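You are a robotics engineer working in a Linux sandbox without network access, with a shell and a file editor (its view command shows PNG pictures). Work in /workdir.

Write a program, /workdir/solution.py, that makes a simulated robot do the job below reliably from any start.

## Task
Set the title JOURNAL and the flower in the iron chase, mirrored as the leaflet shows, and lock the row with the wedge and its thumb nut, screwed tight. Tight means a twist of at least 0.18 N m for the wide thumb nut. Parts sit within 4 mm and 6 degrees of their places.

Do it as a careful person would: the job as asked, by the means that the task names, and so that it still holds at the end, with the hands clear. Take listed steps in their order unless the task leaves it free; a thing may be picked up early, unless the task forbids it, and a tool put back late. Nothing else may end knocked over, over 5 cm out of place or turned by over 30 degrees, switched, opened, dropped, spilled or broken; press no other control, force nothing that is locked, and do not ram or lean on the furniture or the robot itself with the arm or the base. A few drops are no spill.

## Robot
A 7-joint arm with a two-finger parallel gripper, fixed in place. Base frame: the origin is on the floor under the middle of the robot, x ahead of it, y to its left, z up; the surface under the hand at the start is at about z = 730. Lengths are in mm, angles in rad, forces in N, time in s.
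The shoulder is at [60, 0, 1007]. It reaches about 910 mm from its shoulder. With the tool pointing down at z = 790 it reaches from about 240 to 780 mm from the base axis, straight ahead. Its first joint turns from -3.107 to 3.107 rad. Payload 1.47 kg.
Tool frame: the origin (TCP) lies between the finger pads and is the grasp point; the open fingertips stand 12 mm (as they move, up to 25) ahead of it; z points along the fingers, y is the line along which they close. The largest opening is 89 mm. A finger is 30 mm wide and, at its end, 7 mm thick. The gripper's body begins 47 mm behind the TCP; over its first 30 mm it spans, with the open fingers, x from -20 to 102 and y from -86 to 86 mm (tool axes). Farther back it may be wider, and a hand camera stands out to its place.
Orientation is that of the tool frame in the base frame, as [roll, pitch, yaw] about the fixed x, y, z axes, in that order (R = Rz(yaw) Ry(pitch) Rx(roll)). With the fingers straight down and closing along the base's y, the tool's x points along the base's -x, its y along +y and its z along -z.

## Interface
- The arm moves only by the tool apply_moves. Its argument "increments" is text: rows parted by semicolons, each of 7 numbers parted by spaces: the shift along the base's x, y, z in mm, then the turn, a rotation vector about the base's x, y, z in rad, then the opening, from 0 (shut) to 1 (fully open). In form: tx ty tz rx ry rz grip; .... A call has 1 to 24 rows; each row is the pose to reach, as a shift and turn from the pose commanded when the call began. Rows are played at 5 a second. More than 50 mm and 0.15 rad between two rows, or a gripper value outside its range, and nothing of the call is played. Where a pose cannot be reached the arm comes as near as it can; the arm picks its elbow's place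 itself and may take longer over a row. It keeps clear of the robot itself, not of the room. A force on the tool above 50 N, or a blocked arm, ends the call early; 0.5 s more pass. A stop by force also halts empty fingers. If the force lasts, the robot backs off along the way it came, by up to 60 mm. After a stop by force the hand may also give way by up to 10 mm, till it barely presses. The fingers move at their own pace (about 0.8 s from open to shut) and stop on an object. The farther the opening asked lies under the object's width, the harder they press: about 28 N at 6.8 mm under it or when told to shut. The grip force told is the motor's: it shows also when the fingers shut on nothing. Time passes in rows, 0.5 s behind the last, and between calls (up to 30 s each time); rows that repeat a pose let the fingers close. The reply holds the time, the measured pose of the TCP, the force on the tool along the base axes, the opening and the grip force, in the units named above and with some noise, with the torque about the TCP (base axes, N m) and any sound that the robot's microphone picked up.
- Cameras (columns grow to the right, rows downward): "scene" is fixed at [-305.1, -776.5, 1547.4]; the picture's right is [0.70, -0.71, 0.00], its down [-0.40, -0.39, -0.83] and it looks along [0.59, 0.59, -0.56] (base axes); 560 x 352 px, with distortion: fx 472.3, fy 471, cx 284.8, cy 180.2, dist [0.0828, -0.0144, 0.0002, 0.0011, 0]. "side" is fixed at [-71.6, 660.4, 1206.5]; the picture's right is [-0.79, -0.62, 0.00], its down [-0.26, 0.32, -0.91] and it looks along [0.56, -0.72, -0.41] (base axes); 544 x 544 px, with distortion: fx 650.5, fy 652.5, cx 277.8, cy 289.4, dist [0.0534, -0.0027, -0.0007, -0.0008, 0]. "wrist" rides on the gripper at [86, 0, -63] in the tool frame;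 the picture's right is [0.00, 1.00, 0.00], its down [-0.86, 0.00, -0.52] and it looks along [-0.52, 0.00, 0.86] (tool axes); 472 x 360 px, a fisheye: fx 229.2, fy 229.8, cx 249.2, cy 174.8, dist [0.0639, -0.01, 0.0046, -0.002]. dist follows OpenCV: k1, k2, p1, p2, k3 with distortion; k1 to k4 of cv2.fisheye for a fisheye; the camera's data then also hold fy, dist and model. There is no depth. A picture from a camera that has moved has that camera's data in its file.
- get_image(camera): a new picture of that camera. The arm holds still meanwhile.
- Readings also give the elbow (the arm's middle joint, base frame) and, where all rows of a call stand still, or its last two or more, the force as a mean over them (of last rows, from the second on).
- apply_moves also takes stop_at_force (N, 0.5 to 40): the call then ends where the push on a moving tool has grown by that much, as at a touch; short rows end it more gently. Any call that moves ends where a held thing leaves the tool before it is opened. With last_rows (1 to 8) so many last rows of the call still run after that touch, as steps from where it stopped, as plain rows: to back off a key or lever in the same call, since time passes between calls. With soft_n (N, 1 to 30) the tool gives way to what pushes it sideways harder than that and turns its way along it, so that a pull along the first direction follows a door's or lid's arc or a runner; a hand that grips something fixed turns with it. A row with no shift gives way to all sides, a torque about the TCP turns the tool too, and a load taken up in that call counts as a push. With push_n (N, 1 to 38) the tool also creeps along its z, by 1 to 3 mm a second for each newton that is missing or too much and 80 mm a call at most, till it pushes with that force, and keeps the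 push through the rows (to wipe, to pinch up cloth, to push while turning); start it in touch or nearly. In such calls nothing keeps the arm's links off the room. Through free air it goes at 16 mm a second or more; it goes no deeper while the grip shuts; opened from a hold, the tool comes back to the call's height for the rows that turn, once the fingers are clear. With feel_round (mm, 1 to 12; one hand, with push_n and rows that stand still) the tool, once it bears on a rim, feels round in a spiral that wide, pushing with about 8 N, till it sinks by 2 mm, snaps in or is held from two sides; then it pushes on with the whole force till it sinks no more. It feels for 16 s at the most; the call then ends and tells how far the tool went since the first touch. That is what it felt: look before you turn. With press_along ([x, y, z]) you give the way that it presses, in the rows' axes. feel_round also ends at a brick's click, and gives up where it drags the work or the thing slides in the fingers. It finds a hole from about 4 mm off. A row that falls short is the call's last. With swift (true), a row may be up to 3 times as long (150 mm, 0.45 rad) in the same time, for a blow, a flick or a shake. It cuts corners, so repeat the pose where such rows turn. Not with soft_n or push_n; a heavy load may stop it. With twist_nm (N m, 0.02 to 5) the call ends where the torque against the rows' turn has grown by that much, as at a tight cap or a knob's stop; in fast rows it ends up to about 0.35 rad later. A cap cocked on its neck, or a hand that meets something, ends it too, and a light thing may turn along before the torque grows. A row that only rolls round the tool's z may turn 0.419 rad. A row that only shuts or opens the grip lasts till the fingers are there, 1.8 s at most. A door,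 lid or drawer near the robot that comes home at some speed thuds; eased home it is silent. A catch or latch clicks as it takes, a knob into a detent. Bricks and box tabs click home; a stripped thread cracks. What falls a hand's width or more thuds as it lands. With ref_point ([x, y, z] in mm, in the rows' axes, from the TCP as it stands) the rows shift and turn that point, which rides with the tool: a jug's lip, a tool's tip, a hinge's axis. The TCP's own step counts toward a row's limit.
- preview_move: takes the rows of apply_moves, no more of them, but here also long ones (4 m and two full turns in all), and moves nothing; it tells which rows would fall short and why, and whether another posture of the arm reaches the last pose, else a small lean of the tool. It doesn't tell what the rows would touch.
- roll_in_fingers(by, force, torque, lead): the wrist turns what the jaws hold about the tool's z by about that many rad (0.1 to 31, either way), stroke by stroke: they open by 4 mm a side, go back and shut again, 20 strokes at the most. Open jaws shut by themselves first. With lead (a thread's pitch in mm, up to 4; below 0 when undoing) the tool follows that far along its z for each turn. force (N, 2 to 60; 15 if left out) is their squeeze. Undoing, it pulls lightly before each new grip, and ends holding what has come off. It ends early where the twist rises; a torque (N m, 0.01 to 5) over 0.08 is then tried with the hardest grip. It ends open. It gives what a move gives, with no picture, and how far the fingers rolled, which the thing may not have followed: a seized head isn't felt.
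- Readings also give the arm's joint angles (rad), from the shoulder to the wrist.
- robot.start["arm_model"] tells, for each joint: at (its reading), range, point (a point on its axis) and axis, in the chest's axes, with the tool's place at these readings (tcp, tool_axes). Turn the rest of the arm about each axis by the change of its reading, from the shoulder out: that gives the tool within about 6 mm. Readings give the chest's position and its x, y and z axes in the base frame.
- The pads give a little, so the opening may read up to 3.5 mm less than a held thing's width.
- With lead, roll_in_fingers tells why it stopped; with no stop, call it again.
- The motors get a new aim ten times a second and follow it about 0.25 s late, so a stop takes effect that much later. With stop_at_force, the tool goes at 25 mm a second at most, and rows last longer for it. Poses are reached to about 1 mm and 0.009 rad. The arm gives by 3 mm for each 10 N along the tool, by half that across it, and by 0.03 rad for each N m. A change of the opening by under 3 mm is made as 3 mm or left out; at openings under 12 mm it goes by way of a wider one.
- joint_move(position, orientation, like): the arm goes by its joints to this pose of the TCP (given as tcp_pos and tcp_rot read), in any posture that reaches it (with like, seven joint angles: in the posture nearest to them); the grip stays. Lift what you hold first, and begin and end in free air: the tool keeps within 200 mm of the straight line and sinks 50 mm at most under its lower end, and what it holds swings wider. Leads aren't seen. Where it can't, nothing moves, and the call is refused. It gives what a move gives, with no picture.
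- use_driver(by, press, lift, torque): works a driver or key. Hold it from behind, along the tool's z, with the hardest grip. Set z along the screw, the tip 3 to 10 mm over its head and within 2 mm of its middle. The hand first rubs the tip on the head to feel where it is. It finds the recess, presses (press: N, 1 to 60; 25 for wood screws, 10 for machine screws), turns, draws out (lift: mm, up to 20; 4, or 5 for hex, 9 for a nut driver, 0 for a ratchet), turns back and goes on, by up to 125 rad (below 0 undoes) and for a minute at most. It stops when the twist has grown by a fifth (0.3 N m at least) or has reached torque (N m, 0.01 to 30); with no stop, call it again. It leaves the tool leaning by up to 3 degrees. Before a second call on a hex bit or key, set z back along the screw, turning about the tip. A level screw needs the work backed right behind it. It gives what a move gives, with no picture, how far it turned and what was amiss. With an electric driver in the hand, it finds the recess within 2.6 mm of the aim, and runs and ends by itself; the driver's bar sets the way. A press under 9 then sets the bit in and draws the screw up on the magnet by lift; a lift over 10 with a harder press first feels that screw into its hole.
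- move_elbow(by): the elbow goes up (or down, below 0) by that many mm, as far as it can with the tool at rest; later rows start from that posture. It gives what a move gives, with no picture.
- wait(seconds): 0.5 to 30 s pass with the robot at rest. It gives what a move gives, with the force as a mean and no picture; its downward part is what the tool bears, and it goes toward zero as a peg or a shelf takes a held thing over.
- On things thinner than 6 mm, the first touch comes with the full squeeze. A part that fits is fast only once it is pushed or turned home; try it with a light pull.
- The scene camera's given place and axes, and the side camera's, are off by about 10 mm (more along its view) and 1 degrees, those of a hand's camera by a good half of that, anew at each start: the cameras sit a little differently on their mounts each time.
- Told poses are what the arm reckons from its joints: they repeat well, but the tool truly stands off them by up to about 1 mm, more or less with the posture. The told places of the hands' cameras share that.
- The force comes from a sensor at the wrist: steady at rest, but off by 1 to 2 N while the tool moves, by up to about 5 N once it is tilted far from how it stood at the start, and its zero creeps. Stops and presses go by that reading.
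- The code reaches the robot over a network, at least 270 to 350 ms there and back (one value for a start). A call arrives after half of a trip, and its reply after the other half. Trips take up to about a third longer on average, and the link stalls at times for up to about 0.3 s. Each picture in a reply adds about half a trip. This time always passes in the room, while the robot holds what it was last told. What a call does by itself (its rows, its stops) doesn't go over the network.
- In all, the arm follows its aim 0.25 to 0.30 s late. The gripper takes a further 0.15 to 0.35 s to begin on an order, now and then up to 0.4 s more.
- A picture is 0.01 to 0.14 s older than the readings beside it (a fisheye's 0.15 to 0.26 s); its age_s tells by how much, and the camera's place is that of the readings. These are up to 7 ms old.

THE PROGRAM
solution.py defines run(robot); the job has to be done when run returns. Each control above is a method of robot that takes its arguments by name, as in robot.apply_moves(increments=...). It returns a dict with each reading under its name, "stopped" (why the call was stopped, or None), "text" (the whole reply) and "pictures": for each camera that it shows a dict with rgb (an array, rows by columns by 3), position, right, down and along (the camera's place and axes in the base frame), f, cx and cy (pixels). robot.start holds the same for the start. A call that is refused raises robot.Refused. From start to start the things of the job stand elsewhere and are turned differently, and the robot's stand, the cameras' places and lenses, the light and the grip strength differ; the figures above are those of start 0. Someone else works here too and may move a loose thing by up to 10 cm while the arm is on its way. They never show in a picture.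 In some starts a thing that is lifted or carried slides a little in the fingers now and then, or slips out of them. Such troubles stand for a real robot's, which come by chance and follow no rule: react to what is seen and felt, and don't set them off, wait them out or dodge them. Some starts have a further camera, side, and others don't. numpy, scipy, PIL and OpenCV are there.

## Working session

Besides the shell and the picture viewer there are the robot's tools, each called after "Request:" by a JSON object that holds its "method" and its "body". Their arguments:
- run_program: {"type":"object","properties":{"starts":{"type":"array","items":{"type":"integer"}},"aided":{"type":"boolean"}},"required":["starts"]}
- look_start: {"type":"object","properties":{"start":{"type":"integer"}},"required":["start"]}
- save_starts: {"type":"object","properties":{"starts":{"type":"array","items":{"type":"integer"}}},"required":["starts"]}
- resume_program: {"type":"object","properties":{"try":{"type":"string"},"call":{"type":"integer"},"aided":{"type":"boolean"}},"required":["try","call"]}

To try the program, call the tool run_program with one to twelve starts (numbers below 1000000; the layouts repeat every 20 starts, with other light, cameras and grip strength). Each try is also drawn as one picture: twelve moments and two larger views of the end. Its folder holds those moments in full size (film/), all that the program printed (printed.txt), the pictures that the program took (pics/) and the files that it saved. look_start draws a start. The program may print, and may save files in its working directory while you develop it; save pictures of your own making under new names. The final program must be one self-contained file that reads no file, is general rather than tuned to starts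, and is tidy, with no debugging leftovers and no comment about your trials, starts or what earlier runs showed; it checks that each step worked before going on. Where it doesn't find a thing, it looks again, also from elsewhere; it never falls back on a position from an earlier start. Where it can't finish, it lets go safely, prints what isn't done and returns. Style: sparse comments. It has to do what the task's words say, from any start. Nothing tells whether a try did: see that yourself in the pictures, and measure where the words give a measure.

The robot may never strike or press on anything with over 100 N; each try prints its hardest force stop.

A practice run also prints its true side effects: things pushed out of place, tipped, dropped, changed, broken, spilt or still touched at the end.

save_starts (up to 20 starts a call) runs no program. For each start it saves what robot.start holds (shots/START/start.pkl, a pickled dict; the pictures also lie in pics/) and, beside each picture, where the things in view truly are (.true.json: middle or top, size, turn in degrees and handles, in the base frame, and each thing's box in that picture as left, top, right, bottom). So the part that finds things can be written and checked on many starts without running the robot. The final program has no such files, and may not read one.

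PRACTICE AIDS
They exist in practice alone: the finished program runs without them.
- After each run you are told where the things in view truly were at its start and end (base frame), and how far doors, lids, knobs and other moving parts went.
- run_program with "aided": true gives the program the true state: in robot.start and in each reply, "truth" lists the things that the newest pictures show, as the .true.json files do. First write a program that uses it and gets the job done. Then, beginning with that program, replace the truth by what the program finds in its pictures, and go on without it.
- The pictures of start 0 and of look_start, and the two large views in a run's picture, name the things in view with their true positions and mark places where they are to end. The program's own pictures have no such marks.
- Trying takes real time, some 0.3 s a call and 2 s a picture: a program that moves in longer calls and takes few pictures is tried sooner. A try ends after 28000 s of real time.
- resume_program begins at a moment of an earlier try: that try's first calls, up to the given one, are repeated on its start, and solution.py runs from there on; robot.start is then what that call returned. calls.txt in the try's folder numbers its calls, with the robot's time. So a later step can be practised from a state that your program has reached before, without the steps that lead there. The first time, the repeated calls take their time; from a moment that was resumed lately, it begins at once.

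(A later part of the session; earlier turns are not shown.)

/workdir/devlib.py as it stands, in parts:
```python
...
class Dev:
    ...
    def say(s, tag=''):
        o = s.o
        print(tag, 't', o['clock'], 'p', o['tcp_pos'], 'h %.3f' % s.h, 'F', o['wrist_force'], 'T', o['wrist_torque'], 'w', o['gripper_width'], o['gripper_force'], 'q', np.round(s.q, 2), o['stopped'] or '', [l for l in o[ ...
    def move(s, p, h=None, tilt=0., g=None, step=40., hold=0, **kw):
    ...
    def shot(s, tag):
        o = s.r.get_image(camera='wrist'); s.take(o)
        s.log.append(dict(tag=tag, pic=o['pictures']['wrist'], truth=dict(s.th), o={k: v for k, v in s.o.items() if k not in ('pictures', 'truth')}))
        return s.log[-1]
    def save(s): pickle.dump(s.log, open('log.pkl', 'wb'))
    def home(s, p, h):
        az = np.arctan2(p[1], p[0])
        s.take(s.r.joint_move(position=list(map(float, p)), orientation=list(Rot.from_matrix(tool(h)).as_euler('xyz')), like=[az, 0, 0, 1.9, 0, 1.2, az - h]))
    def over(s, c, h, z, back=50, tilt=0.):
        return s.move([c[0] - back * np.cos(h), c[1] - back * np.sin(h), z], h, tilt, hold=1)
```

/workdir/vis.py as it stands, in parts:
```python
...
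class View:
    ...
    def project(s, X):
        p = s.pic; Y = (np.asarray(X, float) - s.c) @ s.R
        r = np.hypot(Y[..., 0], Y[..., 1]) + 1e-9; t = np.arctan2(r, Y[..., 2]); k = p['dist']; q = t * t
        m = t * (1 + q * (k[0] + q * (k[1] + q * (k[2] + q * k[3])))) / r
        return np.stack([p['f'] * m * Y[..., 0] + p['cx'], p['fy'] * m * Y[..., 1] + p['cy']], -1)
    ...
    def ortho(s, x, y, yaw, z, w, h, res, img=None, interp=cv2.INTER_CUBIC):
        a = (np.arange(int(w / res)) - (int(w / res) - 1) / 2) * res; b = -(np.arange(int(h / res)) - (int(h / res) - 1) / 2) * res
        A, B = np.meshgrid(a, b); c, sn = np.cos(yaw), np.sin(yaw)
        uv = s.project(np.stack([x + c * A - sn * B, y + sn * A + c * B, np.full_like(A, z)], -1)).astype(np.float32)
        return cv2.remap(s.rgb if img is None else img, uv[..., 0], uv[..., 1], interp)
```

View /workdir/v/a.png

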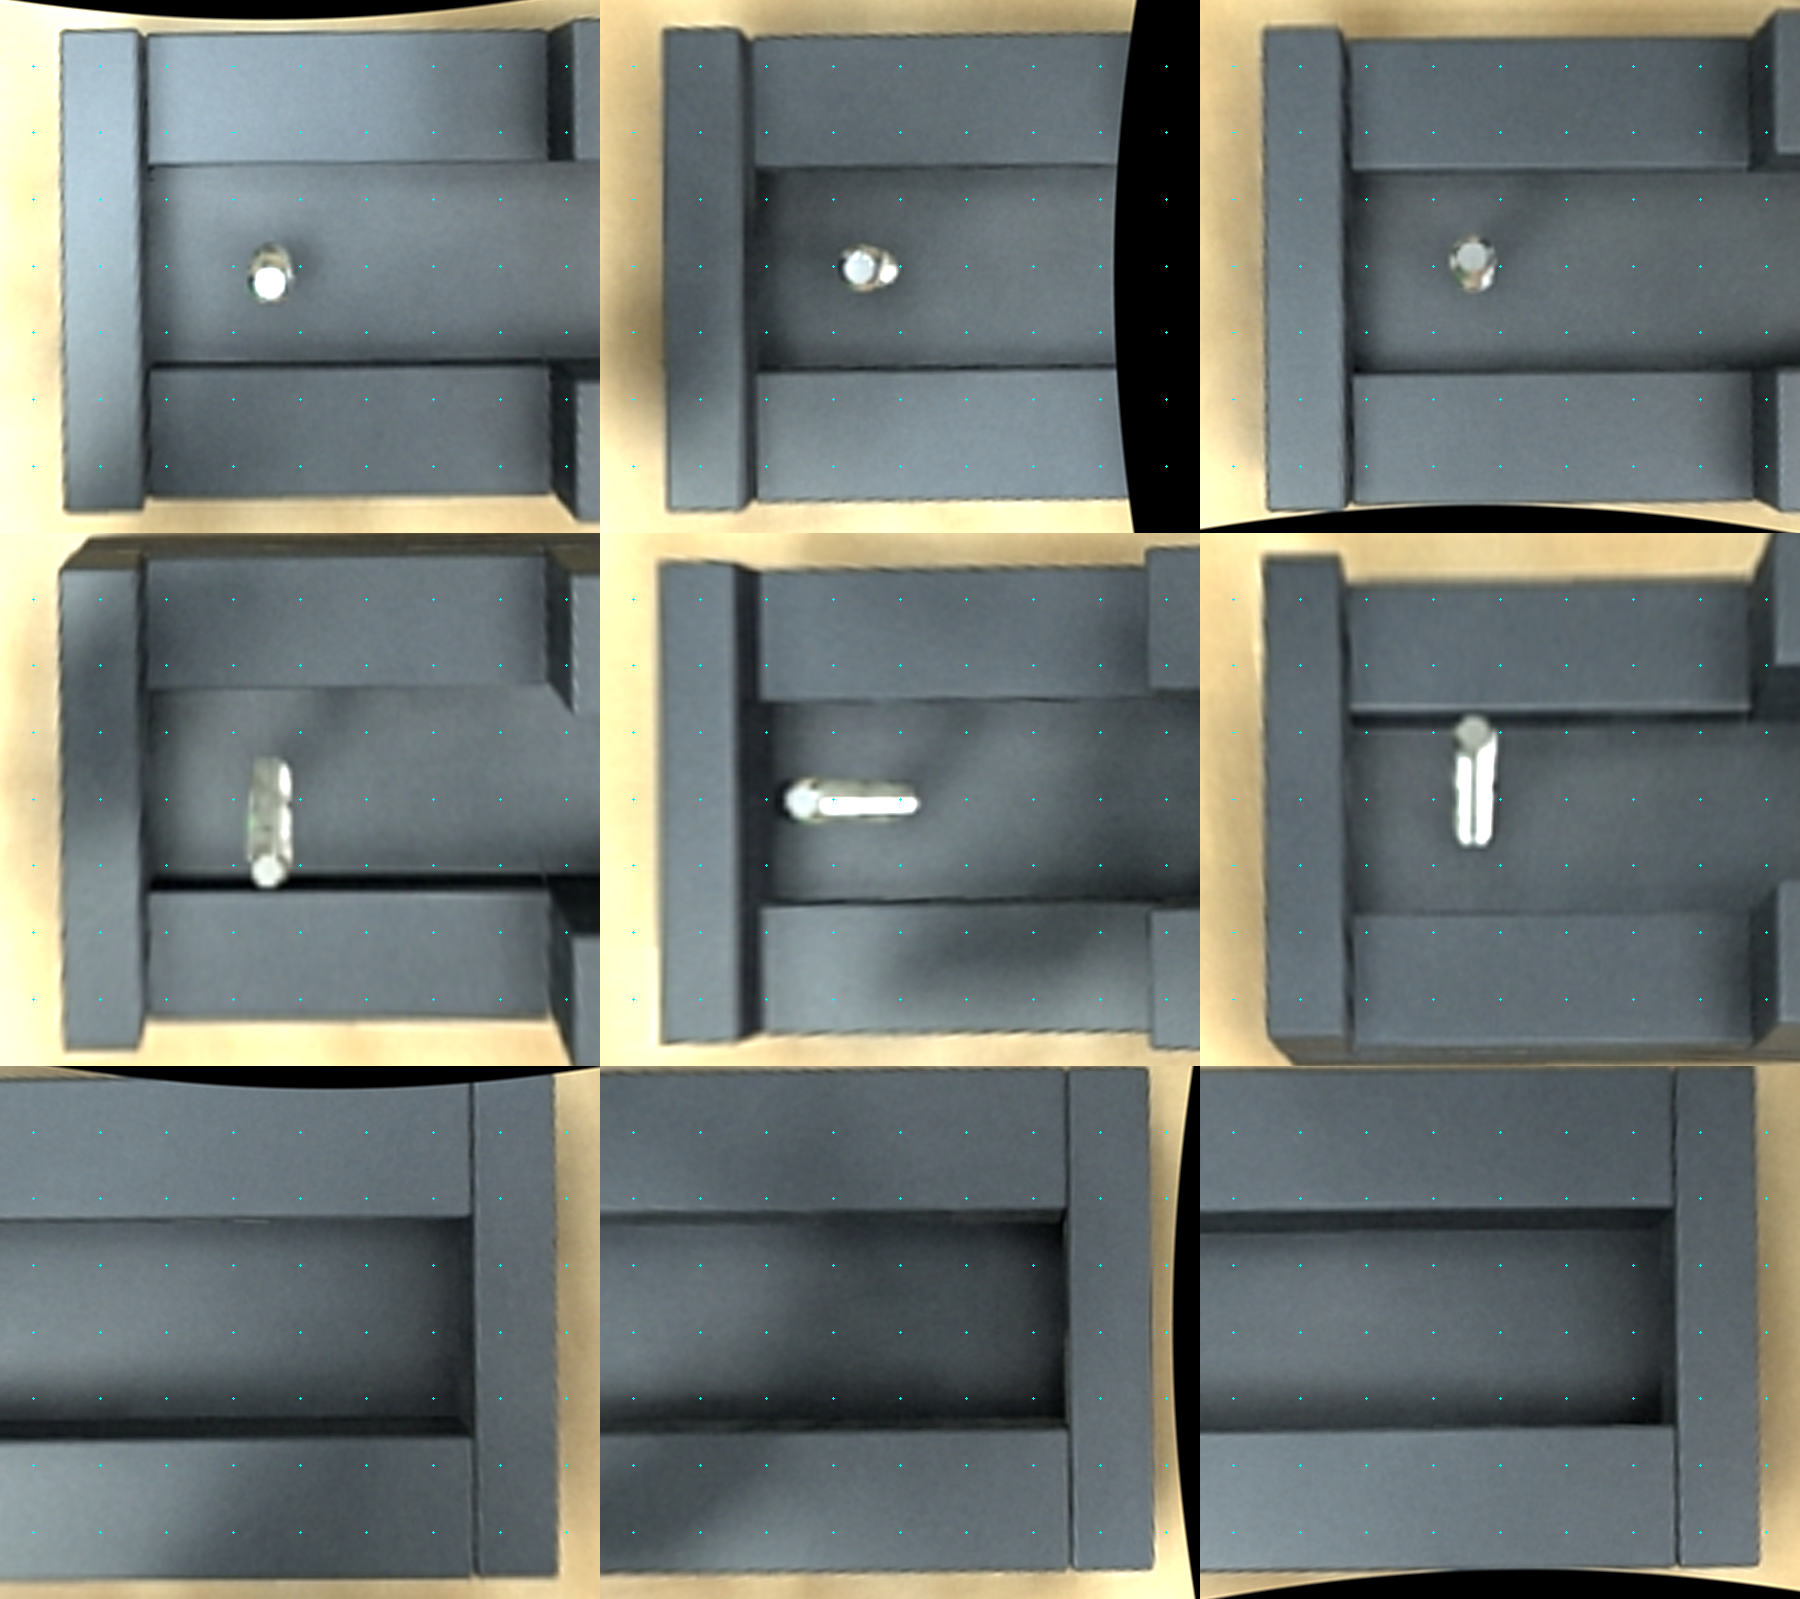

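```bash
cd /workdir; cat > t3.py <<'EOF'
from vis import *
log=pickle.load(open('runs/005_start0/log.pkl','rb'))[1:]
fix=np.load('fix0.npy')
keys=dict(L=136,W=36,wi=15.7,xe=124,xs=-62,xl=-124,H1=20,H2=12,H3=16,F=6,Z=0)
def boxes(d):
    L,W,wi,xe,xs,xl,H1,H2,H3,F,Z=d
    return np.array([[xl,xe,-wi,wi,Z,F],[xs,xe,wi,W,Z,H1],[xs,xe,-W,-wi,Z,H1],[xl,xs,wi,W,Z,H2],[xl,xs,-W,-wi,Z,H2],[xe,L,-W,W,Z,H1],[-L,xl,-W,W,Z,H3]])
def segs(d):
    L,W,wi,xe,xs,xl,H1,H2,H3,F,Z=d; S=[]
    for s in(1,-1):
        S+=[((xs,s*W,H1),(L,s*W,H1),30),((xs,s*wi,H1),(xe,s*wi,H1),30),((xl,s*W,H2),(xs,s*W,H2),12),((xl,s*wi,H2),(xs,s*wi,H2),12),
            ((-L,s*W,H3),(xl,s*W,H3),3),((-L,s*W,Z),(L,s*W,Z),30),((xl,s*wi,F),(xe,s*wi,F),30),((xs,s*wi,H1),(xs,s*W,H1),5),((xs,s*wi,H2),(xs,s*W,H2),5)]
    S+=[((L,-W,H1),(L,W,H1),14),((xe,-wi,H1),(xe,wi,H1),8),((xe,-wi,F),(xe,wi,F),8),((-L,-W,H3),(-L,W,H3),14),((xl,-W,H3),(xl,W,H3),14),((L,-W,Z),(L,W,Z),10),((-L,-W,Z),(-L,W,Z),10)]
    P=[];T=[];I=[]
    for k,(a,b,n) in enumerate(S):
        a=np.array(a,float);b=np.array(b,float);t=(np.arange(n)+1)/(n+1)
        P.append(a+t[:,None]*(b-a));T.append(np.tile((b-a)/np.linalg.norm(b-a),(n,1)));I+=[k]*n
    return np.vstack(P),np.vstack(T),np.array(I)
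def world(p,X):
    c,s=np.cos(p[2]),np.sin(p[2]); return X@np.array([[c,s,0],[-s,c,0],[0,0,1]])+[p[0],p[1],730]
def local(p,X):
    c,s=np.cos(p[2]),np.sin(p[2]); return (X-[p[0],p[1],730])@np.array([[c,s,0],[-s,c,0],[0,0,1]]).T
def visible(P,c,B):
    D=c-P; D/=np.linalg.norm(D,axis=1)[:,None]
    lo=(B[None,:,0::2]+.05-P[:,None])/D[:,None]; hi=(B[None,:,1::2]-.05-P[:,None])/D[:,None]
    t0=np.minimum(lo,hi).max(2); t1=np.maximum(lo,hi).min(2)
    return ~((t1>t0)&(t1>0)).any(1)
d=np.array(list(keys.values()),float); pose=np.array([438,-97,np.radians(-19)])
off=np.zeros((len(log),3))
for it,rng in enumerate([4,3,2,2,1.5]):
    obs=[]
    P,T,I=segs(d)
    for i,l in enumerate(log):
        v=View(l['pic'],fix); p=pose+off[i]
        g=np.log(cv2.GaussianBlur(v.rgb.astype(np.float32).mean(2),(0,0),.6)+30)
        uv=v.project(world(p,P)); t=v.project(world(p,P+T))-uv; t/=np.linalg.norm(t,axis=1)[:,None]; n=np.stack([-t[:,1],t[:,0]],1)
        ok=visible(P,local(p,v.c),boxes(d))&(uv[:,0]>40)&(uv[:,0]<440)&(uv[:,1]>6)&((uv[:,1]<215)|((abs(uv[:,0]-249)<70)&(uv[:,1]<300)))
        s=np.arange(-rng-.5,rng+.51,.25)
        Q=uv[:,None,None]+s[None,:,None,None]*n[:,None,None]+np.array([-1,0,1])[None,None,:,None]*t[:,None,None]
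        pr=ndi.map_coordinates(g,[Q[...,1],Q[...,0]],order=3).mean(2)
        gr=np.abs(pr[:,4:]-pr[:,:-4]); k=gr.argmax(1); ok&=(k>0)&(k<gr.shape[1]-1)&(gr.max(1)>.05)
        k=np.clip(k,1,gr.shape[1]-2); a=np.arange(len(k)); lft,c,r=gr[a,k-1],gr[a,k],gr[a,k+1]
        e=s[k+2]+.25*(lft-r)/(2*(lft-2*c+r)-1e-9)
        obs.append((v,ok,(uv+e[:,None]*n)[ok],n[ok]))
    def res(x):
        P,_,_=segs(x[:11]); o=x[14:].reshape(-1,3)
        return np.concatenate([((v.project(world(x[11:14]+o[i],P[ok]))-q)*n).sum(1) for i,(v,ok,q,n) in enumerate(obs)]+[(o*[3,3,1000]).ravel()])
    s=least_squares(res,np.concatenate([d,pose,off.ravel()]),loss='cauchy',f_scale=.4,x_scale='jac')
    d=s.x[:11];pose=s.x[11:14];off=s.x[14:].reshape(-1,3)
    print(dict(zip(keys,np.round(d,2).tolist())),pose[:2],np.degrees(pose[2]),np.median(abs(s.fun)))
print(np.round(off*[1,1,57],2).T)
II=np.concatenate([I[o[1]] for o in obs]); f=s.fun[:len(II)]
print([(int(k),int((II==k).sum()),round(float(np.median(abs(f[II==k]))),2)) for k in np.unique(II)])
# stud top from the near-vertical and oblique views
ims=[]
for i in (0,7,13,1,8,14):
    v=View(log[i]['pic'],fix); c=world(pose+off[i],np.array([-104.7,0,29]))
    im=v.ortho(c[0],c[1],pose[2],759,16,16,.055); 
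    for g in range(-6,7,3):
        for e in range(-6,7,3): cv2.circle(im,(int(145+g/.055),int(145+e/.055)),1,(255,0,0),-1)
    ims.append(im[...,::-1])
log4=pickle.load(open('runs/004_start0/log.pkl','rb'))
im2=[]
for i,n,z,w in((20,'wedge',746,72),(21,'wedge',746,72),(36,'nut',744,36),(37,'nut',744,36)):
    t=log4[i]['truth'][n]; im=View(log4[i]['pic'],fix).ortho(*t['centre'][:2],np.radians(t['yaw']),z,w,36,.125); im=np.clip(im*1.7,0,255).astype(np.uint8)
    for g in range(-35,36,5):
        for e in range(-15,16,5): cv2.circle(im,(int(w*4+g*8),int(144+e*8)),1,(0,255,255),-1)
    im2.append(im[...,::-1])
A=np.hstack(ims);B=np.hstack(im2)
cv2.imwrite('v/a.png',np.vstack([A[:,:1728],B]))
EOF
python3 t3.py
```

```text
{'L': 136.16, 'W': 36.0, 'wi': 15.83, 'xe': 124.4, 'xs': -61.84, 'xl': -124.36, 'H1': 21.2, 'H2': 13.21, 'H3': 17.38, 'F': 10.08, 'Z': 4.31} [439.07984052 -96.7417251 ] -18.49499821559039 0.20809523326402782
{'L': 136.09, 'W': 35.95, 'wi': 15.81, 'xe': 124.36, 'xs': -61.85, 'xl': -124.33, 'H1': 21.29, 'H2': 13.3, 'H3': 17.49, 'F': 10.16, 'Z': 4.02} [439.08982665 -96.72739754] -18.48654832076411 0.21256633194503974
{'L': 136.07, 'W': 35.93, 'wi': 15.8, 'xe': 124.35, 'xs': -61.85, 'xl': -124.3, 'H1': 21.32, 'H2': 13.32, 'H3': 17.53, 'F': 10.15, 'Z': 3.93} [439.09480706 -96.73374712] -18.483458646292224 0.20407662565217957
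{'L': 136.07, 'W': 35.93, 'wi': 15.8, 'xe': 124.35, 'xs': -61.86, 'xl': -124.3, 'H1': 21.32, 'H2': 13.32, 'H3': 17.53, 'F': 10.15, 'Z': 3.94} [439.0952356  -96.73145841] -18.483662009620737 0.20480801494446418
{'L': 136.07, 'W': 35.93, 'wi': 15.8, 'xe': 124.35, 'xs': -61.85, 'xl': -124.3, 'H1': 21.33, 'H2': 13.36, 'H3': 17.54, 'F': 10.15, 'Z': 4.0} [439.09229198 -96.7240632 ] -18.479520487942665 0.19371980098649702
[[-0.26 -0.47 -0.04  0.32 -0.1  -0.18  0.63  0.33  0.31  0.19  0.45  0.02
   0.51  0.03  0.07 -0.12 -0.08 -0.03  0.1  -0.19]
 [ 0.31  0.02  0.29  0.02  0.05  0.28  0.14 -0.04 -0.06 -0.26 -0.06  0.24
  -0.11 -0.14  0.15 -0.01  0.09 -0.37 -0.15 -0.44]
 [-0.01 -0.12 -0.01 -0.07  0.   -0.    0.03  0.   -0.   -0.01 -0.01 -0.01
   0.   -0.    0.    0.02  0.09  0.03  0.01  0.  ]]
[(0, 303, 0.23), (1, 363, 0.29), (2, 162, 0.17), (3, 171, 0.28), (4, 38, 0.19), (5, 95, 0.2), (6, 250, 0.21), (7, 54, 0.19), (8, 19, 0.89), (9, 329, 0.25), (10, 390, 0.18), (11, 149, 0.16), (12, 172, 0.27), (13, 38, 0.27), (14, 97, 0.15), (15, 254, 0.23), (16, 57, 0.2), (17, 19, 0.67), (18, 106, 0.14), (19, 60, 0.11), (20, 44, 0.22), (21, 194, 0.09), (22, 202, 0.1)]
```

View /workdir/v/a.png

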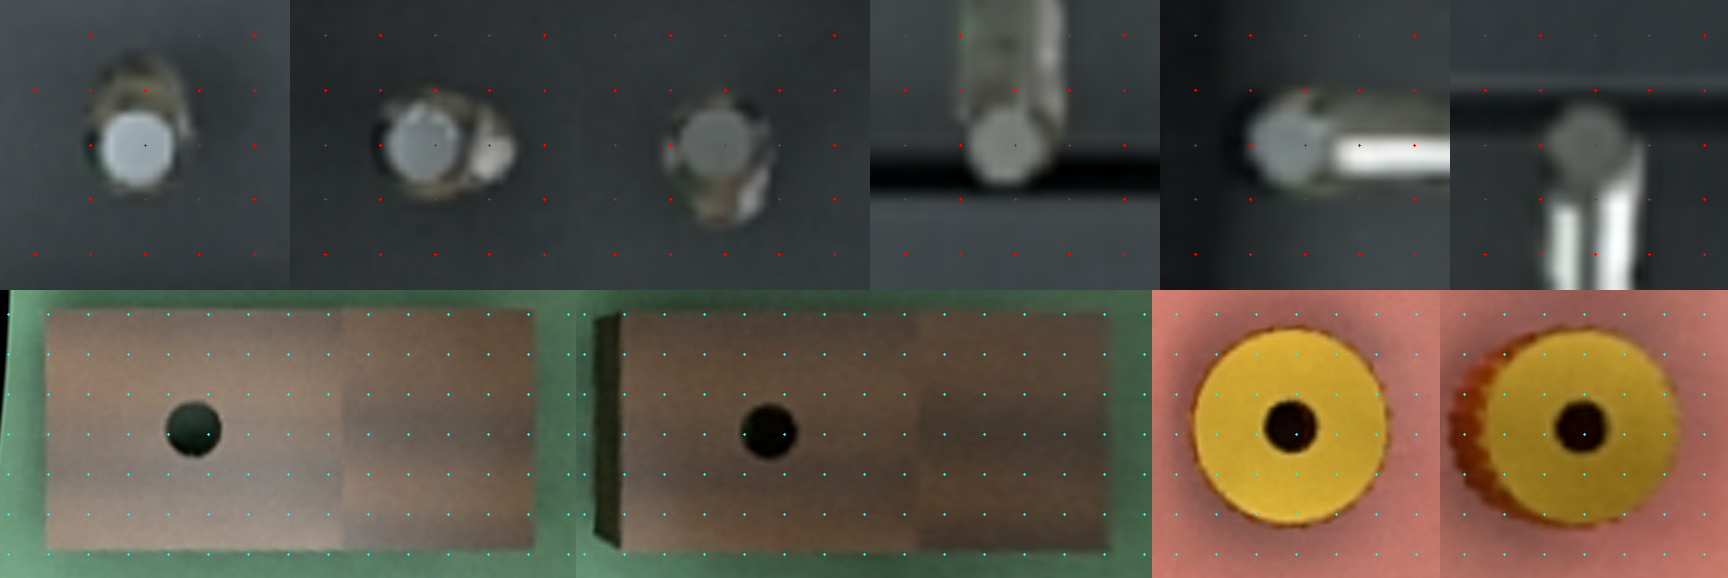

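```bash
cd /workdir; cat > solution.py <<'EOF'
import sys; sys.path.insert(0, '/workdir')
from devlib import *
def run(robot):
    d = Dev(robot)
    d.move([min(d.p[0], 430), d.p[1], 1080])
    d.home([470, 330, 1030], 1.57); d.say('home')
    for y in (330, 110, -110, -330):
        d.move([470, y, 1030], 1.57, hold=1); d.shot('survey')
    red = np.mean([d.th[n]['centre'] for n in 'uanj'], 0)
    d.over(red, 1.57, 880, -10); d.shot('red'); d.say()
    green = np.mean([d.th[n]['centre'] for n in ('o', 'r', 'l', 'ornament')], 0)
    d.over(green, 1.57, 880, -10); d.shot('green')
    for h, z, b, t in [(2.9, 810, 20, 0), (1.57, 810, 30, 0), (1.57, 850, -50, .4), (1.57, 850, -30, -.25), (-1.57, 880, 50, 0), (-1.57, 810, 10, 0), (-1.57, 850, -50, .4)]:
        d.over(green, h, z, b, t); d.shot('cal')
    d.over(d.th['wedge']['centre'], -1.57, 810, 40); d.shot('wedge')
    def frame():
        ch = d.th['chase']; a = np.radians(ch['yaw']); cc = np.array(ch['centre']); az = np.arctan2(cc[1], cc[0])
        h = a if np.cos(a) < 0 else a + np.pi
        return az + (h - az + np.pi) % (2 * np.pi) - np.pi, np.array([np.cos(a), np.sin(a), 0]), cc
    h, u, cc = frame(); d.over(cc, -1.57, 930, 0); d.shot('chase')
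    h, u, cc = frame(); d.over(cc, h, 900, 0); d.shot('chase'); d.say('chase')
    for sx in (110, 0, -105):
        h, u, cc = frame(); d.over(cc + sx * u, h, 800, 0); d.shot('chase'); d.say('low')
    d.over(cc, h, 850, 0)
    d.over(d.th['nut']['centre'], 1.57, 850, 40)
    d.over(d.th['nut']['centre'], 1.57, 810, 40); d.shot('nut'); d.say('nut')
    d.save()
EOF
```

```text
(no output)
```

Request:
{"method": "run_program", "body": {"starts": [1,2,7,8,9,10], "aided": true}}

```text
start 1: the program ran to its end; ended at 77 s after 46 calls; force stops 0; side effects: none; picture: runs/006_start1/film.png
truly, at the start (base frame, mm): iron type chase middle [606.0, 67.0, 744.0], turned -33.0 degrees; letter j block middle [668.0, -286.0, 746.0], turned -83.0 degrees; letter o block middle [648.0, 247.0, 746.0], turned -107.0 degrees; letter u block middle [520.0, -180.0, 746.0], turned -84.0 degrees; letter r block middle [674.0, 360.0, 746.0], turned -105.0 degrees; letter n block middle [660.0, -171.0, 746.0], turned -82.0 degrees; letter a block middle [590.0, -176.0, 746.0], turned -83.0 degrees; letter l block middle [606.0, 375.0, 746.0], turned -107.0 degrees; flower ornament block middle [580.0, 262.0, 746.0], turned -101.0 degrees; dark wooden wedge middle [528.0, 351.0, 740.0], turned -103.0 degrees; wide thumb nut middle [527.0, -279.0, 739.0], turned -86.0 degrees; green type tray middle [593.0, 319.0, 734.0], turned -103.0 degrees; letter e block middle [661.0, 303.0, 746.0], turned -105.0 degrees
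truly, at the end (base frame, mm): iron type chase middle [606.0, 67.0, 744.0], turned -33.0 degrees; letter j block middle [668.0, -286.0, 746.0], turned -83.0 degrees; letter o block middle [648.0, 247.0, 746.0], turned -107.0 degrees; letter u block middle [520.0, -180.0, 746.0], turned -84.0 degrees; letter r block middle [674.0, 360.0, 746.0], turned -105.0 degrees; letter n block middle [660.0, -171.0, 746.0], turned -82.0 degrees; letter a block middle [590.0, -176.0, 746.0], turned -83.0 degrees; letter l block middle [606.0, 375.0, 746.0], turned -107.0 degrees; flower ornament block middle [580.0, 262.0, 746.0], turned -101.0 degrees; dark wooden wedge middle [528.0, 351.0, 740.0], turned -103.0 degrees; wide thumb nut middle [527.0, -279.0, 739.0], turned -86.0 degrees; letter k block middle [598.0, -291.0, 746.0], turned -83.0 degrees; red type tray middle [594.0, -233.0, 734.0], turned -86.0 degrees; letter t block middle [664.0, -229.0, 746.0], turned -82.0 degrees; folded blue t-shirt middle [565.0, -534.0, 761.0], turned -89.0 degrees; folded blue t-shirt middle [575.0, -530.0, 740.0], turned -91.0 degrees
home t 3.8 p [470.2, 330.5, 1029.8] h 1.566 F [-0.1, 0.1, 0.0] T [-0.01, -0.02, 0.0] w 88.8 0.0 q [ 0.72  0.16 -0.04  1.66  0.01  1.31 -0.89]  
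 t 16.9 p [609.5, -192.8, 879.8] h 1.571 F [0.0, 0.0, 0.0] T [0.0, 0.01, 0.01] w 88.8 0.0 q [ 0.12  0.52 -0.55  1.68  0.31  1.03 -2.1 ]  
chase t 62.0 p [605.7, 66.4, 899.4] h 2.562 F [0.1, -0.2, 0.2] T [0.04, 0.04, 0.01] w 88.8 0.0 q [ 0.46  0.35 -0.38  1.81  0.14  1.01 -2.54]  
low t 64.6 p [698.0, 8.0, 800.5] h 2.564 F [0.1, 0.0, 0.3] T [0.0, 0.03, 0.0] w 88.8 0.0 q [ 0.26  0.79 -0.33  1.42  0.28  0.98 -2.71]  
low t 66.8 p [606.2, 66.8, 799.7] h 2.567 F [-0.2, -0.1, -0.2] T [0.01, -0.02, 0.0] w 88.8 0.2 q [ 0.43  0.51 -0.33  1.9   0.23  0.77 -2.6 ]  
low t 69.1 p [517.9, 124.0, 799.8] h 2.567 F [-0.1, -0.1, 0.0] T [0.0, -0.01, 0.0] w 88.8 0.0 q [ 0.61  0.3  -0.35  2.22  0.17  0.65 -2.42]  
nut t 75.9 p [527.0, -318.6, 810.1] h 1.576 F [0.2, 0.0, 0.0] T [0.0, 0.05, 0.01] w 88.8 0.0 q [-0.04  0.61 -0.63  1.81  0.46  0.87 -2.47]

start 2: the program ran to its end; ended at 79 s after 46 calls; force stops 0; side effects: none; picture: runs/006_start2/film.png
truly, at the start (base frame, mm): iron type chase middle [460.0, -16.0, 744.0], turned -167.0 degrees; letter j block middle [510.0, -309.0, 746.0], turned -96.0 degrees; letter o block middle [509.0, 302.0, 746.0], turned -80.0 degrees; letter u block middle [390.0, -173.0, 746.0], turned -97.0 degrees; letter r block middle [480.0, 414.0, 746.0], turned -78.0 degrees; letter n block middle [529.0, -195.0, 746.0], turned -95.0 degrees; letter a block middle [459.0, -184.0, 746.0], turned -96.0 degrees; letter l block middle [412.0, 397.0, 746.0], turned -80.0 degrees; flower ornament block middle [441.0, 284.0, 746.0], turned -74.0 degrees; dark wooden wedge middle [354.0, 340.0, 740.0], turned -76.0 degrees; wide thumb nut middle [375.0, -270.0, 739.0], turned -99.0 degrees; letter k block middle [441.0,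 -298.0, 746.0], turned -96.0 degrees; letter t block middle [519.0, -252.0, 746.0], turned -95.0 degrees; red type tray middle [450.0, -241.0, 734.0], turned -99.0 degrees; folded blue t-shirt middle [415.0, -535.0, 761.0], turned -89.0 degrees; folded blue t-shirt middle [425.0, -530.0, 740.0], turned -91.0 degrees
truly, at the end (base frame, mm): iron type chase middle [460.0, -16.0, 744.0], turned -167.0 degrees; letter j block middle [510.0, -309.0, 746.0], turned -96.0 degrees; letter o block middle [509.0, 302.0, 746.0], turned -80.0 degrees; letter u block middle [390.0, -173.0, 746.0], turned -97.0 degrees; letter r block middle [480.0, 414.0, 746.0], turned -78.0 degrees; letter n block middle [529.0, -195.0, 746.0], turned -95.0 degrees; letter a block middle [459.0, -184.0, 746.0], turned -96.0 degrees; letter l block middle [412.0, 397.0, 746.0], turned -80.0 degrees; flower ornament block middle [441.0, 284.0, 746.0], turned -74.0 degrees; dark wooden wedge middle [354.0, 340.0, 740.0], turned -76.0 degrees; wide thumb nut middle [375.0, -270.0, 739.0], turned -99.0 degrees; letter k block middle [441.0, -298.0, 746.0], turned -96.0 degrees; red type tray middle [450.0, -241.0, 734.0], turned -99.0 degrees; letter t block middle [519.0, -252.0, 746.0], turned -95.0 degrees; folded blue t-shirt middle [415.0, -535.0, 761.0], turned -89.0 degrees; folded blue t-shirt middle [425.0, -530.0, 740.0], turned -91.0 degrees
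home t 6.1 p [469.7, 329.8, 1029.6] h 1.573 F [0.3, 0.2, -0.2] T [-0.03, 0.05, 0.01] w 88.8 0.1 q [ 0.62  0.16  0.07  1.66 -0.01  1.32 -0.89]  
 t 18.4 p [472.1, -204.6, 880.2] h 1.573 F [0.2, 0.1, -0.1] T [-0.03, 0.03, 0.01] w 88.8 0.0 q [ 0.14  0.1  -0.61  2.21  0.08  0.86 -2.09]  
chase t 58.5 p [460.4, -15.0, 899.5] h -2.913 F [0.2, 0.4, 0.0] T [-0.05, 0.01, 0.0] w 88.8 0.1 q [ 0.87 -0.22 -0.88  2.4  -0.22  0.9   3.05]  
low t 61.0 p [352.4, -40.2, 800.6] h -2.913 F [0.3, 0.0, -0.1] T [-0.01, 0.06, 0.01] w 88.8 0.0 q [ 0.52 -0.32 -0.74  2.85 -0.41  0.57  3.07]  
low t 63.2 p [460.4, -16.7, 800.1] h -2.913 F [0.0, -0.1, -0.2] T [-0.01, 0.02, 0.01] w 88.8 0.1 q [ 0.67  0.11 -0.7   2.49  0.14  0.57  2.76]  
low t 65.4 p [562.3, 8.0, 799.0] h -2.922 F [0.2, 0.0, 0.1] T [-0.01, 0.04, 0.0] w 88.8 0.1 q [ 0.61  0.43 -0.61  2.1   0.37  0.72  2.68]  
nut t 78.0 p [374.7, -310.1, 809.5] h 1.574 F [0.1, 0.1, 0.1] T [-0.03, 0.03, 0.0] w 88.8 0.1 q [ 1.04 -0.81 -1.74  2.26 -1.    1.02 -1.65]

start 7: the program ran to its end; ended at 74 s after 46 calls; force stops 0; side effects: none; picture: runs/006_start7/film.png
truly, at the start (base frame, mm): iron type chase middle [589.0, -68.0, 744.0], turned -51.0 degrees; letter j block middle [668.0, -422.0, 746.0], turned -88.0 degrees; letter o block middle [645.0, 182.0, 746.0], turned -88.0 degrees; letter u block middle [530.0, -303.0, 746.0], turned -89.0 degrees; letter r block middle [632.0, 298.0, 746.0], turned -86.0 degrees; letter n block middle [670.0, -306.0, 746.0], turned -87.0 degrees; letter a block middle [600.0, -304.0, 746.0], turned -88.0 degrees; letter l block middle [563.0, 290.0, 746.0], turned -88.0 degrees; flower ornament block middle [575.0, 175.0, 746.0], turned -82.0 degrees; dark wooden wedge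 middle [498.0, 242.0, 740.0], turned -84.0 degrees; wide thumb nut middle [528.0, -401.0, 739.0], turned -91.0 degrees; letter k block middle [598.0, -420.0, 746.0], turned -88.0 degrees; red type tray middle [599.0, -362.0, 734.0], turned -91.0 degrees
truly, at the end (base frame, mm): iron type chase middle [589.0, -68.0, 744.0], turned -51.0 degrees; letter j block middle [668.0, -422.0, 746.0], turned -88.0 degrees; letter o block middle [645.0, 182.0, 746.0], turned -88.0 degrees; letter u block middle [530.0, -303.0, 746.0], turned -89.0 degrees; letter r block middle [632.0, 298.0, 746.0], turned -86.0 degrees; letter n block middle [670.0, -306.0, 746.0], turned -87.0 degrees; letter a block middle [600.0, -304.0, 746.0], turned -88.0 degrees; letter l block middle [563.0, 290.0, 746.0], turned -88.0 degrees; flower ornament block middle [575.0, 175.0, 746.0], turned -82.0 degrees; dark wooden wedge middle [498.0, 242.0, 740.0], turned -84.0 degrees; wide thumb nut middle [528.0, -401.0, 739.0], turned -91.0 degrees; letter k block middle [598.0, -420.0, 746.0], turned -88.0 degrees; red type tray middle [599.0, -362.0, 734.0], turned -91.0 degrees; letter t block middle [669.0, -364.0, 746.0], turned -87.0 degrees; folded blue t-shirt middle [565.0, -634.0, 761.0], turned -89.0 degrees; folded blue t-shirt middle [575.0, -630.0, 740.0], turned -91.0 degrees
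home t 5.4 p [470.1, 330.0, 1030.4] h 1.571 F [0.2, -0.1, -0.1] T [0.02, 0.04, -0.01] w 88.9 0.1 q [ 0.56  0.17  0.13  1.66 -0.02  1.32 -0.88]  
 t 17.6 p [617.2, -322.7, 879.7] h 1.569 F [0.1, -0.1, 0.0] T [0.02, 0.03, 0.01] w 88.9 0.1 q [-0.15  0.76 -0.56  1.31  0.41  1.18 -2.31]  
chase t 61.0 p [588.2, -68.5, 899.9] h 2.254 F [0.4, -0.1, -0.2] T [0.01, 0.07, -0.01] w 88.9 0.2 q [ 0.35  0.31 -0.53  1.89  0.18  0.99 -2.51]  
low t 63.4 p [658.6, -152.9, 800.2] h 2.252 F [0.3, 0.0, -0.3] T [0.01, 0.05, 0.0] w 88.9 0.0 q [ 0.1   0.74 -0.46  1.55  0.38  0.94 -2.73]  
low t 65.4 p [588.7, -68.8, 799.7] h 2.253 F [0.3, -0.1, -0.2] T [0.02, 0.05, 0.01] w 88.9 0.1 q [ 0.34  0.5  -0.5   1.96  0.34  0.77 -2.61]  
low t 67.5 p [523.2, 14.4, 799.8] h 2.253 F [0.3, 0.1, -0.2] T [-0.01, 0.04, 0.0] w 88.9 0.1 q [ 0.54  0.28 -0.5   2.26  0.23  0.65 -2.39]  
nut t 73.8 p [528.2, -440.9, 809.6] h 1.571 F [0.1, -0.2, -0.2] T [0.03, 0.02, 0.0] w 88.9 0.1 q [-0.32  0.87 -0.63  1.38  0.54  1.06 -2.61]

start 8: the program ran to its end; ended at 78 s after 46 calls; force stops 0; side effects: none; picture: runs/006_start8/film.png
truly, at the start (base frame, mm): iron type chase middle [473.0, 10.0, 744.0], turned -175.0 degrees; letter j block middle [543.0, -326.0, 746.0], turned -77.0 degrees; letter o block middle [548.0, 222.0, 746.0], turned -83.0 degrees; letter u block middle [384.0, -237.0, 746.0], turned -78.0 degrees; letter r block middle [526.0, 336.0, 746.0], turned -81.0 degrees; letter n block middle [522.0, -211.0, 746.0], turned -76.0 degrees; letter a block middle [453.0, -224.0, 746.0], turned -77.0 degrees; letter l block middle [458.0, 323.0, 746.0], turned -83.0 degrees; flower ornament block middle [479.0, 209.0, 746.0], turned -77.0 degrees; dark wooden wedge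 middle [397.0, 269.0, 740.0], turned -79.0 degrees; wide thumb nut middle [402.0, -334.0, 739.0], turned -80.0 degrees; letter t block middle [533.0, -269.0, 746.0], turned -76.0 degrees; typesetting leaflet middle [739.0, -33.0, 863.0], turned -89.0 degrees; red type tray middle [464.0, -281.0, 734.0], turned -80.0 degrees; letter k block middle [474.0, -338.0, 746.0], turned -77.0 degrees
truly, at the end (base frame, mm): iron type chase middle [473.0, 10.0, 744.0], turned -175.0 degrees; letter j block middle [543.0, -326.0, 746.0], turned -77.0 degrees; letter o block middle [548.0, 222.0, 746.0], turned -83.0 degrees; letter u block middle [384.0, -237.0, 746.0], turned -78.0 degrees; letter r block middle [526.0, 336.0, 746.0], turned -81.0 degrees; letter n block middle [522.0, -211.0, 746.0], turned -76.0 degrees; letter a block middle [453.0, -224.0, 746.0], turned -77.0 degrees; letter l block middle [458.0, 323.0, 746.0], turned -83.0 degrees; flower ornament block middle [479.0, 209.0, 746.0], turned -77.0 degrees; dark wooden wedge middle [397.0, 269.0, 740.0], turned -79.0 degrees; wide thumb nut middle [402.0, -334.0, 739.0], turned -80.0 degrees; letter k block middle [474.0, -338.0, 746.0], turned -77.0 degrees; red type tray middle [464.0, -281.0, 734.0], turned -80.0 degrees; letter t block middle [533.0, -269.0, 746.0], turned -76.0 degrees; folded blue t-shirt middle [415.0, -585.0, 761.0], turned -89.0 degrees; folded blue t-shirt middle [425.0, -580.0, 740.0], turned -91.0 degrees
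home t 5.7 p [469.8, 330.4, 1030.4] h 1.567 F [-0.3, -0.2, 0.3] T [0.03, -0.04, 0.0] w 88.7 0.0 q [ 0.63  0.16  0.05  1.66 -0.01  1.32 -0.88]  
 t 17.6 p [475.4, -238.9, 880.4] h 1.567 F [-0.1, -0.1, 0.1] T [0.01, -0.01, 0.0] w 88.7 0.2 q [ 0.13  0.18 -0.66  2.14  0.13  0.87 -2.18]  
chase t 56.6 p [473.4, 10.8, 899.0] h -3.054 F [-0.3, 0.1, 0.1] T [-0.01, -0.03, 0.0] w 88.7 0.0 q [-0.14 -0.1   0.17  2.35  0.02  0.88  3.06]  
low t 58.9 p [363.3, 0.7, 801.2] h -3.052 F [-0.2, -0.1, 0.0] T [0.01, -0.02, 0.0] w 88.7 0.1 q [-0.14 -0.22  0.15  2.83  0.07  0.53  3.  ]  
low t 62.6 p [473.5, 9.9, 798.7] h -3.052 F [-0.3, -0.1, 0.3] T [0.01, -0.03, 0.0] w 88.7 0.0 q [-1.73 -0.67  1.75  2.38  0.92  0.87  2.42]  
low t 64.7 p [577.4, 19.0, 800.7] h -3.052 F [-0.1, 0.1, -0.2] T [0.0, 0.0, 0.0] w 88.7 0.1 q [-2.08 -0.84  1.96  1.98  0.94  1.01  2.48]  
nut t 77.3 p [402.0, -373.6, 810.1] h 1.569 F [-0.2, 0.1, 0.1] T [0.0, -0.02, 0.0] w 88.7 0.1 q [-1.89  0.77  1.19  2.03 -0.89  0.99 -1.8 ]

start 9: the program ran to its end; ended at 84 s after 47 calls; force stops 0; side effects: none; picture: runs/006_start9/film.png
truly, at the start (base frame, mm): iron type chase middle [541.0, 17.0, 744.0], turned 9.0 degrees; letter j block middle [624.0, -276.0, 746.0], turned -87.0 degrees; letter o block middle [594.0, 296.0, 746.0], turned -101.0 degrees; letter u block middle [483.0, -160.0, 746.0], turned -88.0 degrees; letter r block middle [608.0, 411.0, 746.0], turned -99.0 degrees; letter n block middle [623.0, -160.0, 746.0], turned -86.0 degrees; letter a block middle [553.0, -160.0, 746.0], turned -87.0 degrees; letter l block middle [538.0, 419.0, 746.0], turned -101.0 degrees; flower ornament block middle [525.0, 304.0, 746.0], turned -95.0 degrees; dark wooden wedge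 middle [464.0, 386.0, 740.0], turned -97.0 degrees; wide thumb nut middle [484.0, -258.0, 739.0], turned -90.0 degrees; red type tray middle [553.0, -218.0, 734.0], turned -90.0 degrees; letter t block middle [623.0, -218.0, 746.0], turned -86.0 degrees; letter k block middle [554.0, -276.0, 746.0], turned -87.0 degrees; typesetting leaflet middle [809.0, 82.0, 863.0], turned -93.0 degrees
truly, at the end (base frame, mm): iron type chase middle [533.0, 95.0, 744.0], turned -7.0 degrees; letter j block middle [624.0, -276.0, 746.0], turned -87.0 degrees; letter o block middle [594.0, 296.0, 746.0], turned -101.0 degrees; letter u block middle [483.0, -160.0, 746.0], turned -88.0 degrees; letter r block middle [608.0, 411.0, 746.0], turned -99.0 degrees; letter n block middle [623.0, -160.0, 746.0], turned -86.0 degrees; letter a block middle [553.0, -160.0, 746.0], turned -87.0 degrees; letter l block middle [538.0, 419.0, 746.0], turned -101.0 degrees; flower ornament block middle [525.0, 304.0, 746.0], turned -95.0 degrees; dark wooden wedge middle [464.0, 386.0, 740.0], turned -97.0 degrees; wide thumb nut middle [484.0, -258.0, 739.0], turned -90.0 degrees; letter k block middle [554.0, -276.0, 746.0], turned -87.0 degrees; red type tray middle [553.0, -218.0, 734.0], turned -90.0 degrees; letter t block middle [623.0, -218.0, 746.0], turned -86.0 degrees; folded blue t-shirt middle [525.0, -530.0, 740.0], turned -91.0 degrees; folded blue t-shirt middle [515.0, -534.0, 761.0], turned -89.0 degrees
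home t 5.9 p [470.0, 329.8, 1029.9] h 1.571 F [0.1, -0.2, -0.3] T [0.03, 0.01, 0.0] w 88.7 0.2 q [ 0.63  0.16  0.04  1.67 -0.    1.31 -0.89]  
 t 18.5 p [571.6, -178.2, 879.8] h 1.572 F [-0.2, -0.3, -0.4] T [0.05, -0.04, 0.0] w 88.7 0.0 q [ 0.16  0.38 -0.55  1.88  0.24  0.95 -2.07]  
chase t 58.8 p [540.9, 17.5, 899.6] h -2.988 F [0.3, -0.1, -0.2] T [0.02, 0.04, 0.0] w 88.7 0.2 q [ 1.33  0.58 -1.45  2.07  0.66  1.1   2.55]  
low t 61.3 p [650.0, 33.6, 799.8] h -2.986 F [0.0, 0.1, 0.0] T [-0.02, -0.01, 0.01] w 88.7 0.1 q [ 0.82  0.91 -1.    1.65  0.86  1.08  2.54]  
low t 74.5 p [532.7, 94.8, 799.7] h 3.016 F [-0.2, -0.2, -0.1] T [0.03, -0.02, 0.0] w 88.7 0.0 q [ 0.26  0.3  -0.06  2.19  0.03  0.66 -2.84]  
low t 76.6 p [428.2, 108.3, 799.7] h 3.025 F [0.4, 0.2, -0.1] T [-0.02, 0.05, 0.0] w 88.7 0.1 q [ 0.3   0.04 -0.02  2.56  0.    0.55 -2.74]  
nut t 83.9 p [483.8, -297.6, 809.2] h 1.571 F [0.0, -0.3, -0.1] T [0.06, 0.0, 0.0] w 88.7 0.1 q [-0.19  0.42 -0.44  2.03  0.25  0.75 -2.36]

start 10: the program ran to its end; ended at 80 s after 46 calls; force stops 0; side effects: none; picture: runs/006_start10/film.png
truly, at the start (base frame, mm): iron type chase middle [442.0, 16.0, 744.0], turned -29.0 degrees; letter j block middle [538.0, -364.0, 746.0], turned -82.0 degrees; letter o block middle [504.0, 224.0, 746.0], turned -99.0 degrees; letter u block middle [387.0, -261.0, 746.0], turned -83.0 degrees; letter r block middle [514.0, 339.0, 746.0], turned -97.0 degrees; letter n block middle [527.0, -248.0, 746.0], turned -81.0 degrees; letter a block middle [457.0, -255.0, 746.0], turned -82.0 degrees; letter l block middle [445.0, 345.0, 746.0], turned -99.0 degrees; flower ornament block middle [434.0, 230.0, 746.0], turned -93.0 degrees; dark wooden wedge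 middle [371.0, 310.0, 740.0], turned -95.0 degrees; wide thumb nut middle [397.0, -359.0, 739.0], turned -85.0 degrees; letter t block middle [532.0, -306.0, 746.0], turned -81.0 degrees; red type tray middle [463.0, -312.0, 734.0], turned -85.0 degrees; letter k block middle [468.0, -370.0, 746.0], turned -82.0 degrees; folded blue t-shirt middle [415.0, -585.0, 761.0], turned -89.0 degrees; folded blue t-shirt middle [425.0, -580.0, 740.0], turned -91.0 degrees
truly, at the end (base frame, mm): iron type chase middle [442.0, 16.0, 744.0], turned -29.0 degrees; letter j block middle [538.0, -364.0, 746.0], turned -82.0 degrees; letter o block middle [504.0, 224.0, 746.0], turned -99.0 degrees; letter u block middle [387.0, -261.0, 746.0], turned -83.0 degrees; letter r block middle [514.0, 339.0, 746.0], turned -97.0 degrees; letter n block middle [527.0, -248.0, 746.0], turned -81.0 degrees; letter a block middle [457.0, -255.0, 746.0], turned -82.0 degrees; letter l block middle [445.0, 345.0, 746.0], turned -99.0 degrees; flower ornament block middle [434.0, 230.0, 746.0], turned -93.0 degrees; dark wooden wedge middle [371.0, 310.0, 740.0], turned -95.0 degrees; wide thumb nut middle [397.0, -359.0, 739.0], turned -85.0 degrees; letter k block middle [468.0, -370.0, 746.0], turned -82.0 degrees; red type tray middle [463.0, -312.0, 734.0], turned -85.0 degrees; letter t block middle [532.0, -306.0, 746.0], turned -81.0 degrees; folded blue t-shirt middle [415.0, -585.0, 761.0], turned -89.0 degrees; folded blue t-shirt middle [425.0, -580.0, 740.0], turned -91.0 degrees
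home t 6.3 p [470.3, 329.8, 1030.3] h 1.567 F [0.1, 0.1, 0.0] T [-0.01, 0.01, 0.01] w 88.8 0.0 q [ 0.61  0.16  0.07  1.66 -0.01  1.31 -0.88]  
 t 18.9 p [477.0, -271.9, 879.5] h 1.564 F [-0.1, 0.1, 0.0] T [-0.01, 0.0, 0.01] w 88.8 0.1 q [ 0.04  0.24 -0.65  2.06  0.18  0.89 -2.27]  
chase t 65.5 p [441.6, 16.6, 899.6] h 2.634 F [0.2, 0.0, 0.5] T [0.01, 0.02, 0.0] w 88.8 0.0 q [ 1.61 -1.18 -1.25  2.37 -1.08  1.5  -1.76]  
low t 68.0 p [537.8, -37.8, 799.5] h 2.634 F [0.2, -0.1, 0.1] T [0.02, 0.03, 0.0] w 88.8 0.1 q [ 1.82 -1.25 -1.63  2.09 -1.31  1.37 -1.9 ]  
low t 70.3 p [441.9, 16.0, 800.3] h 2.639 F [0.2, 0.0, 0.1] T [0.01, 0.03, 0.01] w 88.8 0.1 q [ 1.65 -1.23 -1.53  2.44 -1.32  1.34 -1.71]  
low t 72.6 p [350.3, 67.0, 800.4] h 2.632 F [0.0, -0.3, 0.0] T [0.05, 0.0, 0.01] w 88.8 0.0 q [ 1.55 -1.23 -1.42  2.73 -1.29  1.32 -1.5 ]  
nut t 79.5 p [397.2, -399.1, 810.1] h 1.568 F [0.1, 0.1, 0.2] T [-0.02, 0.01, 0.0] w 88.8 0.1 q [ 1.14 -1.29 -1.62  1.91 -1.32  1.44 -1.68]
```

```bash
cd /workdir; cat > t4.py <<'EOF'
from vis import *
rows=[]
for s in (1,2,7,8,9,10):
    log=pickle.load(open(f'runs/006_start{s}/log.pkl','rb'))
    rows.append(np.hstack([cv2.resize(log[i]['pic']['rgb'][...,::-1],None,fx=.8,fy=.8,interpolation=cv2.INTER_AREA) for i in (1,4,5,13,18)]))
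cv2.imwrite('v/a.png',np.vstack(rows))
EOF
python3 t4.py
```

```text
(no output)
```

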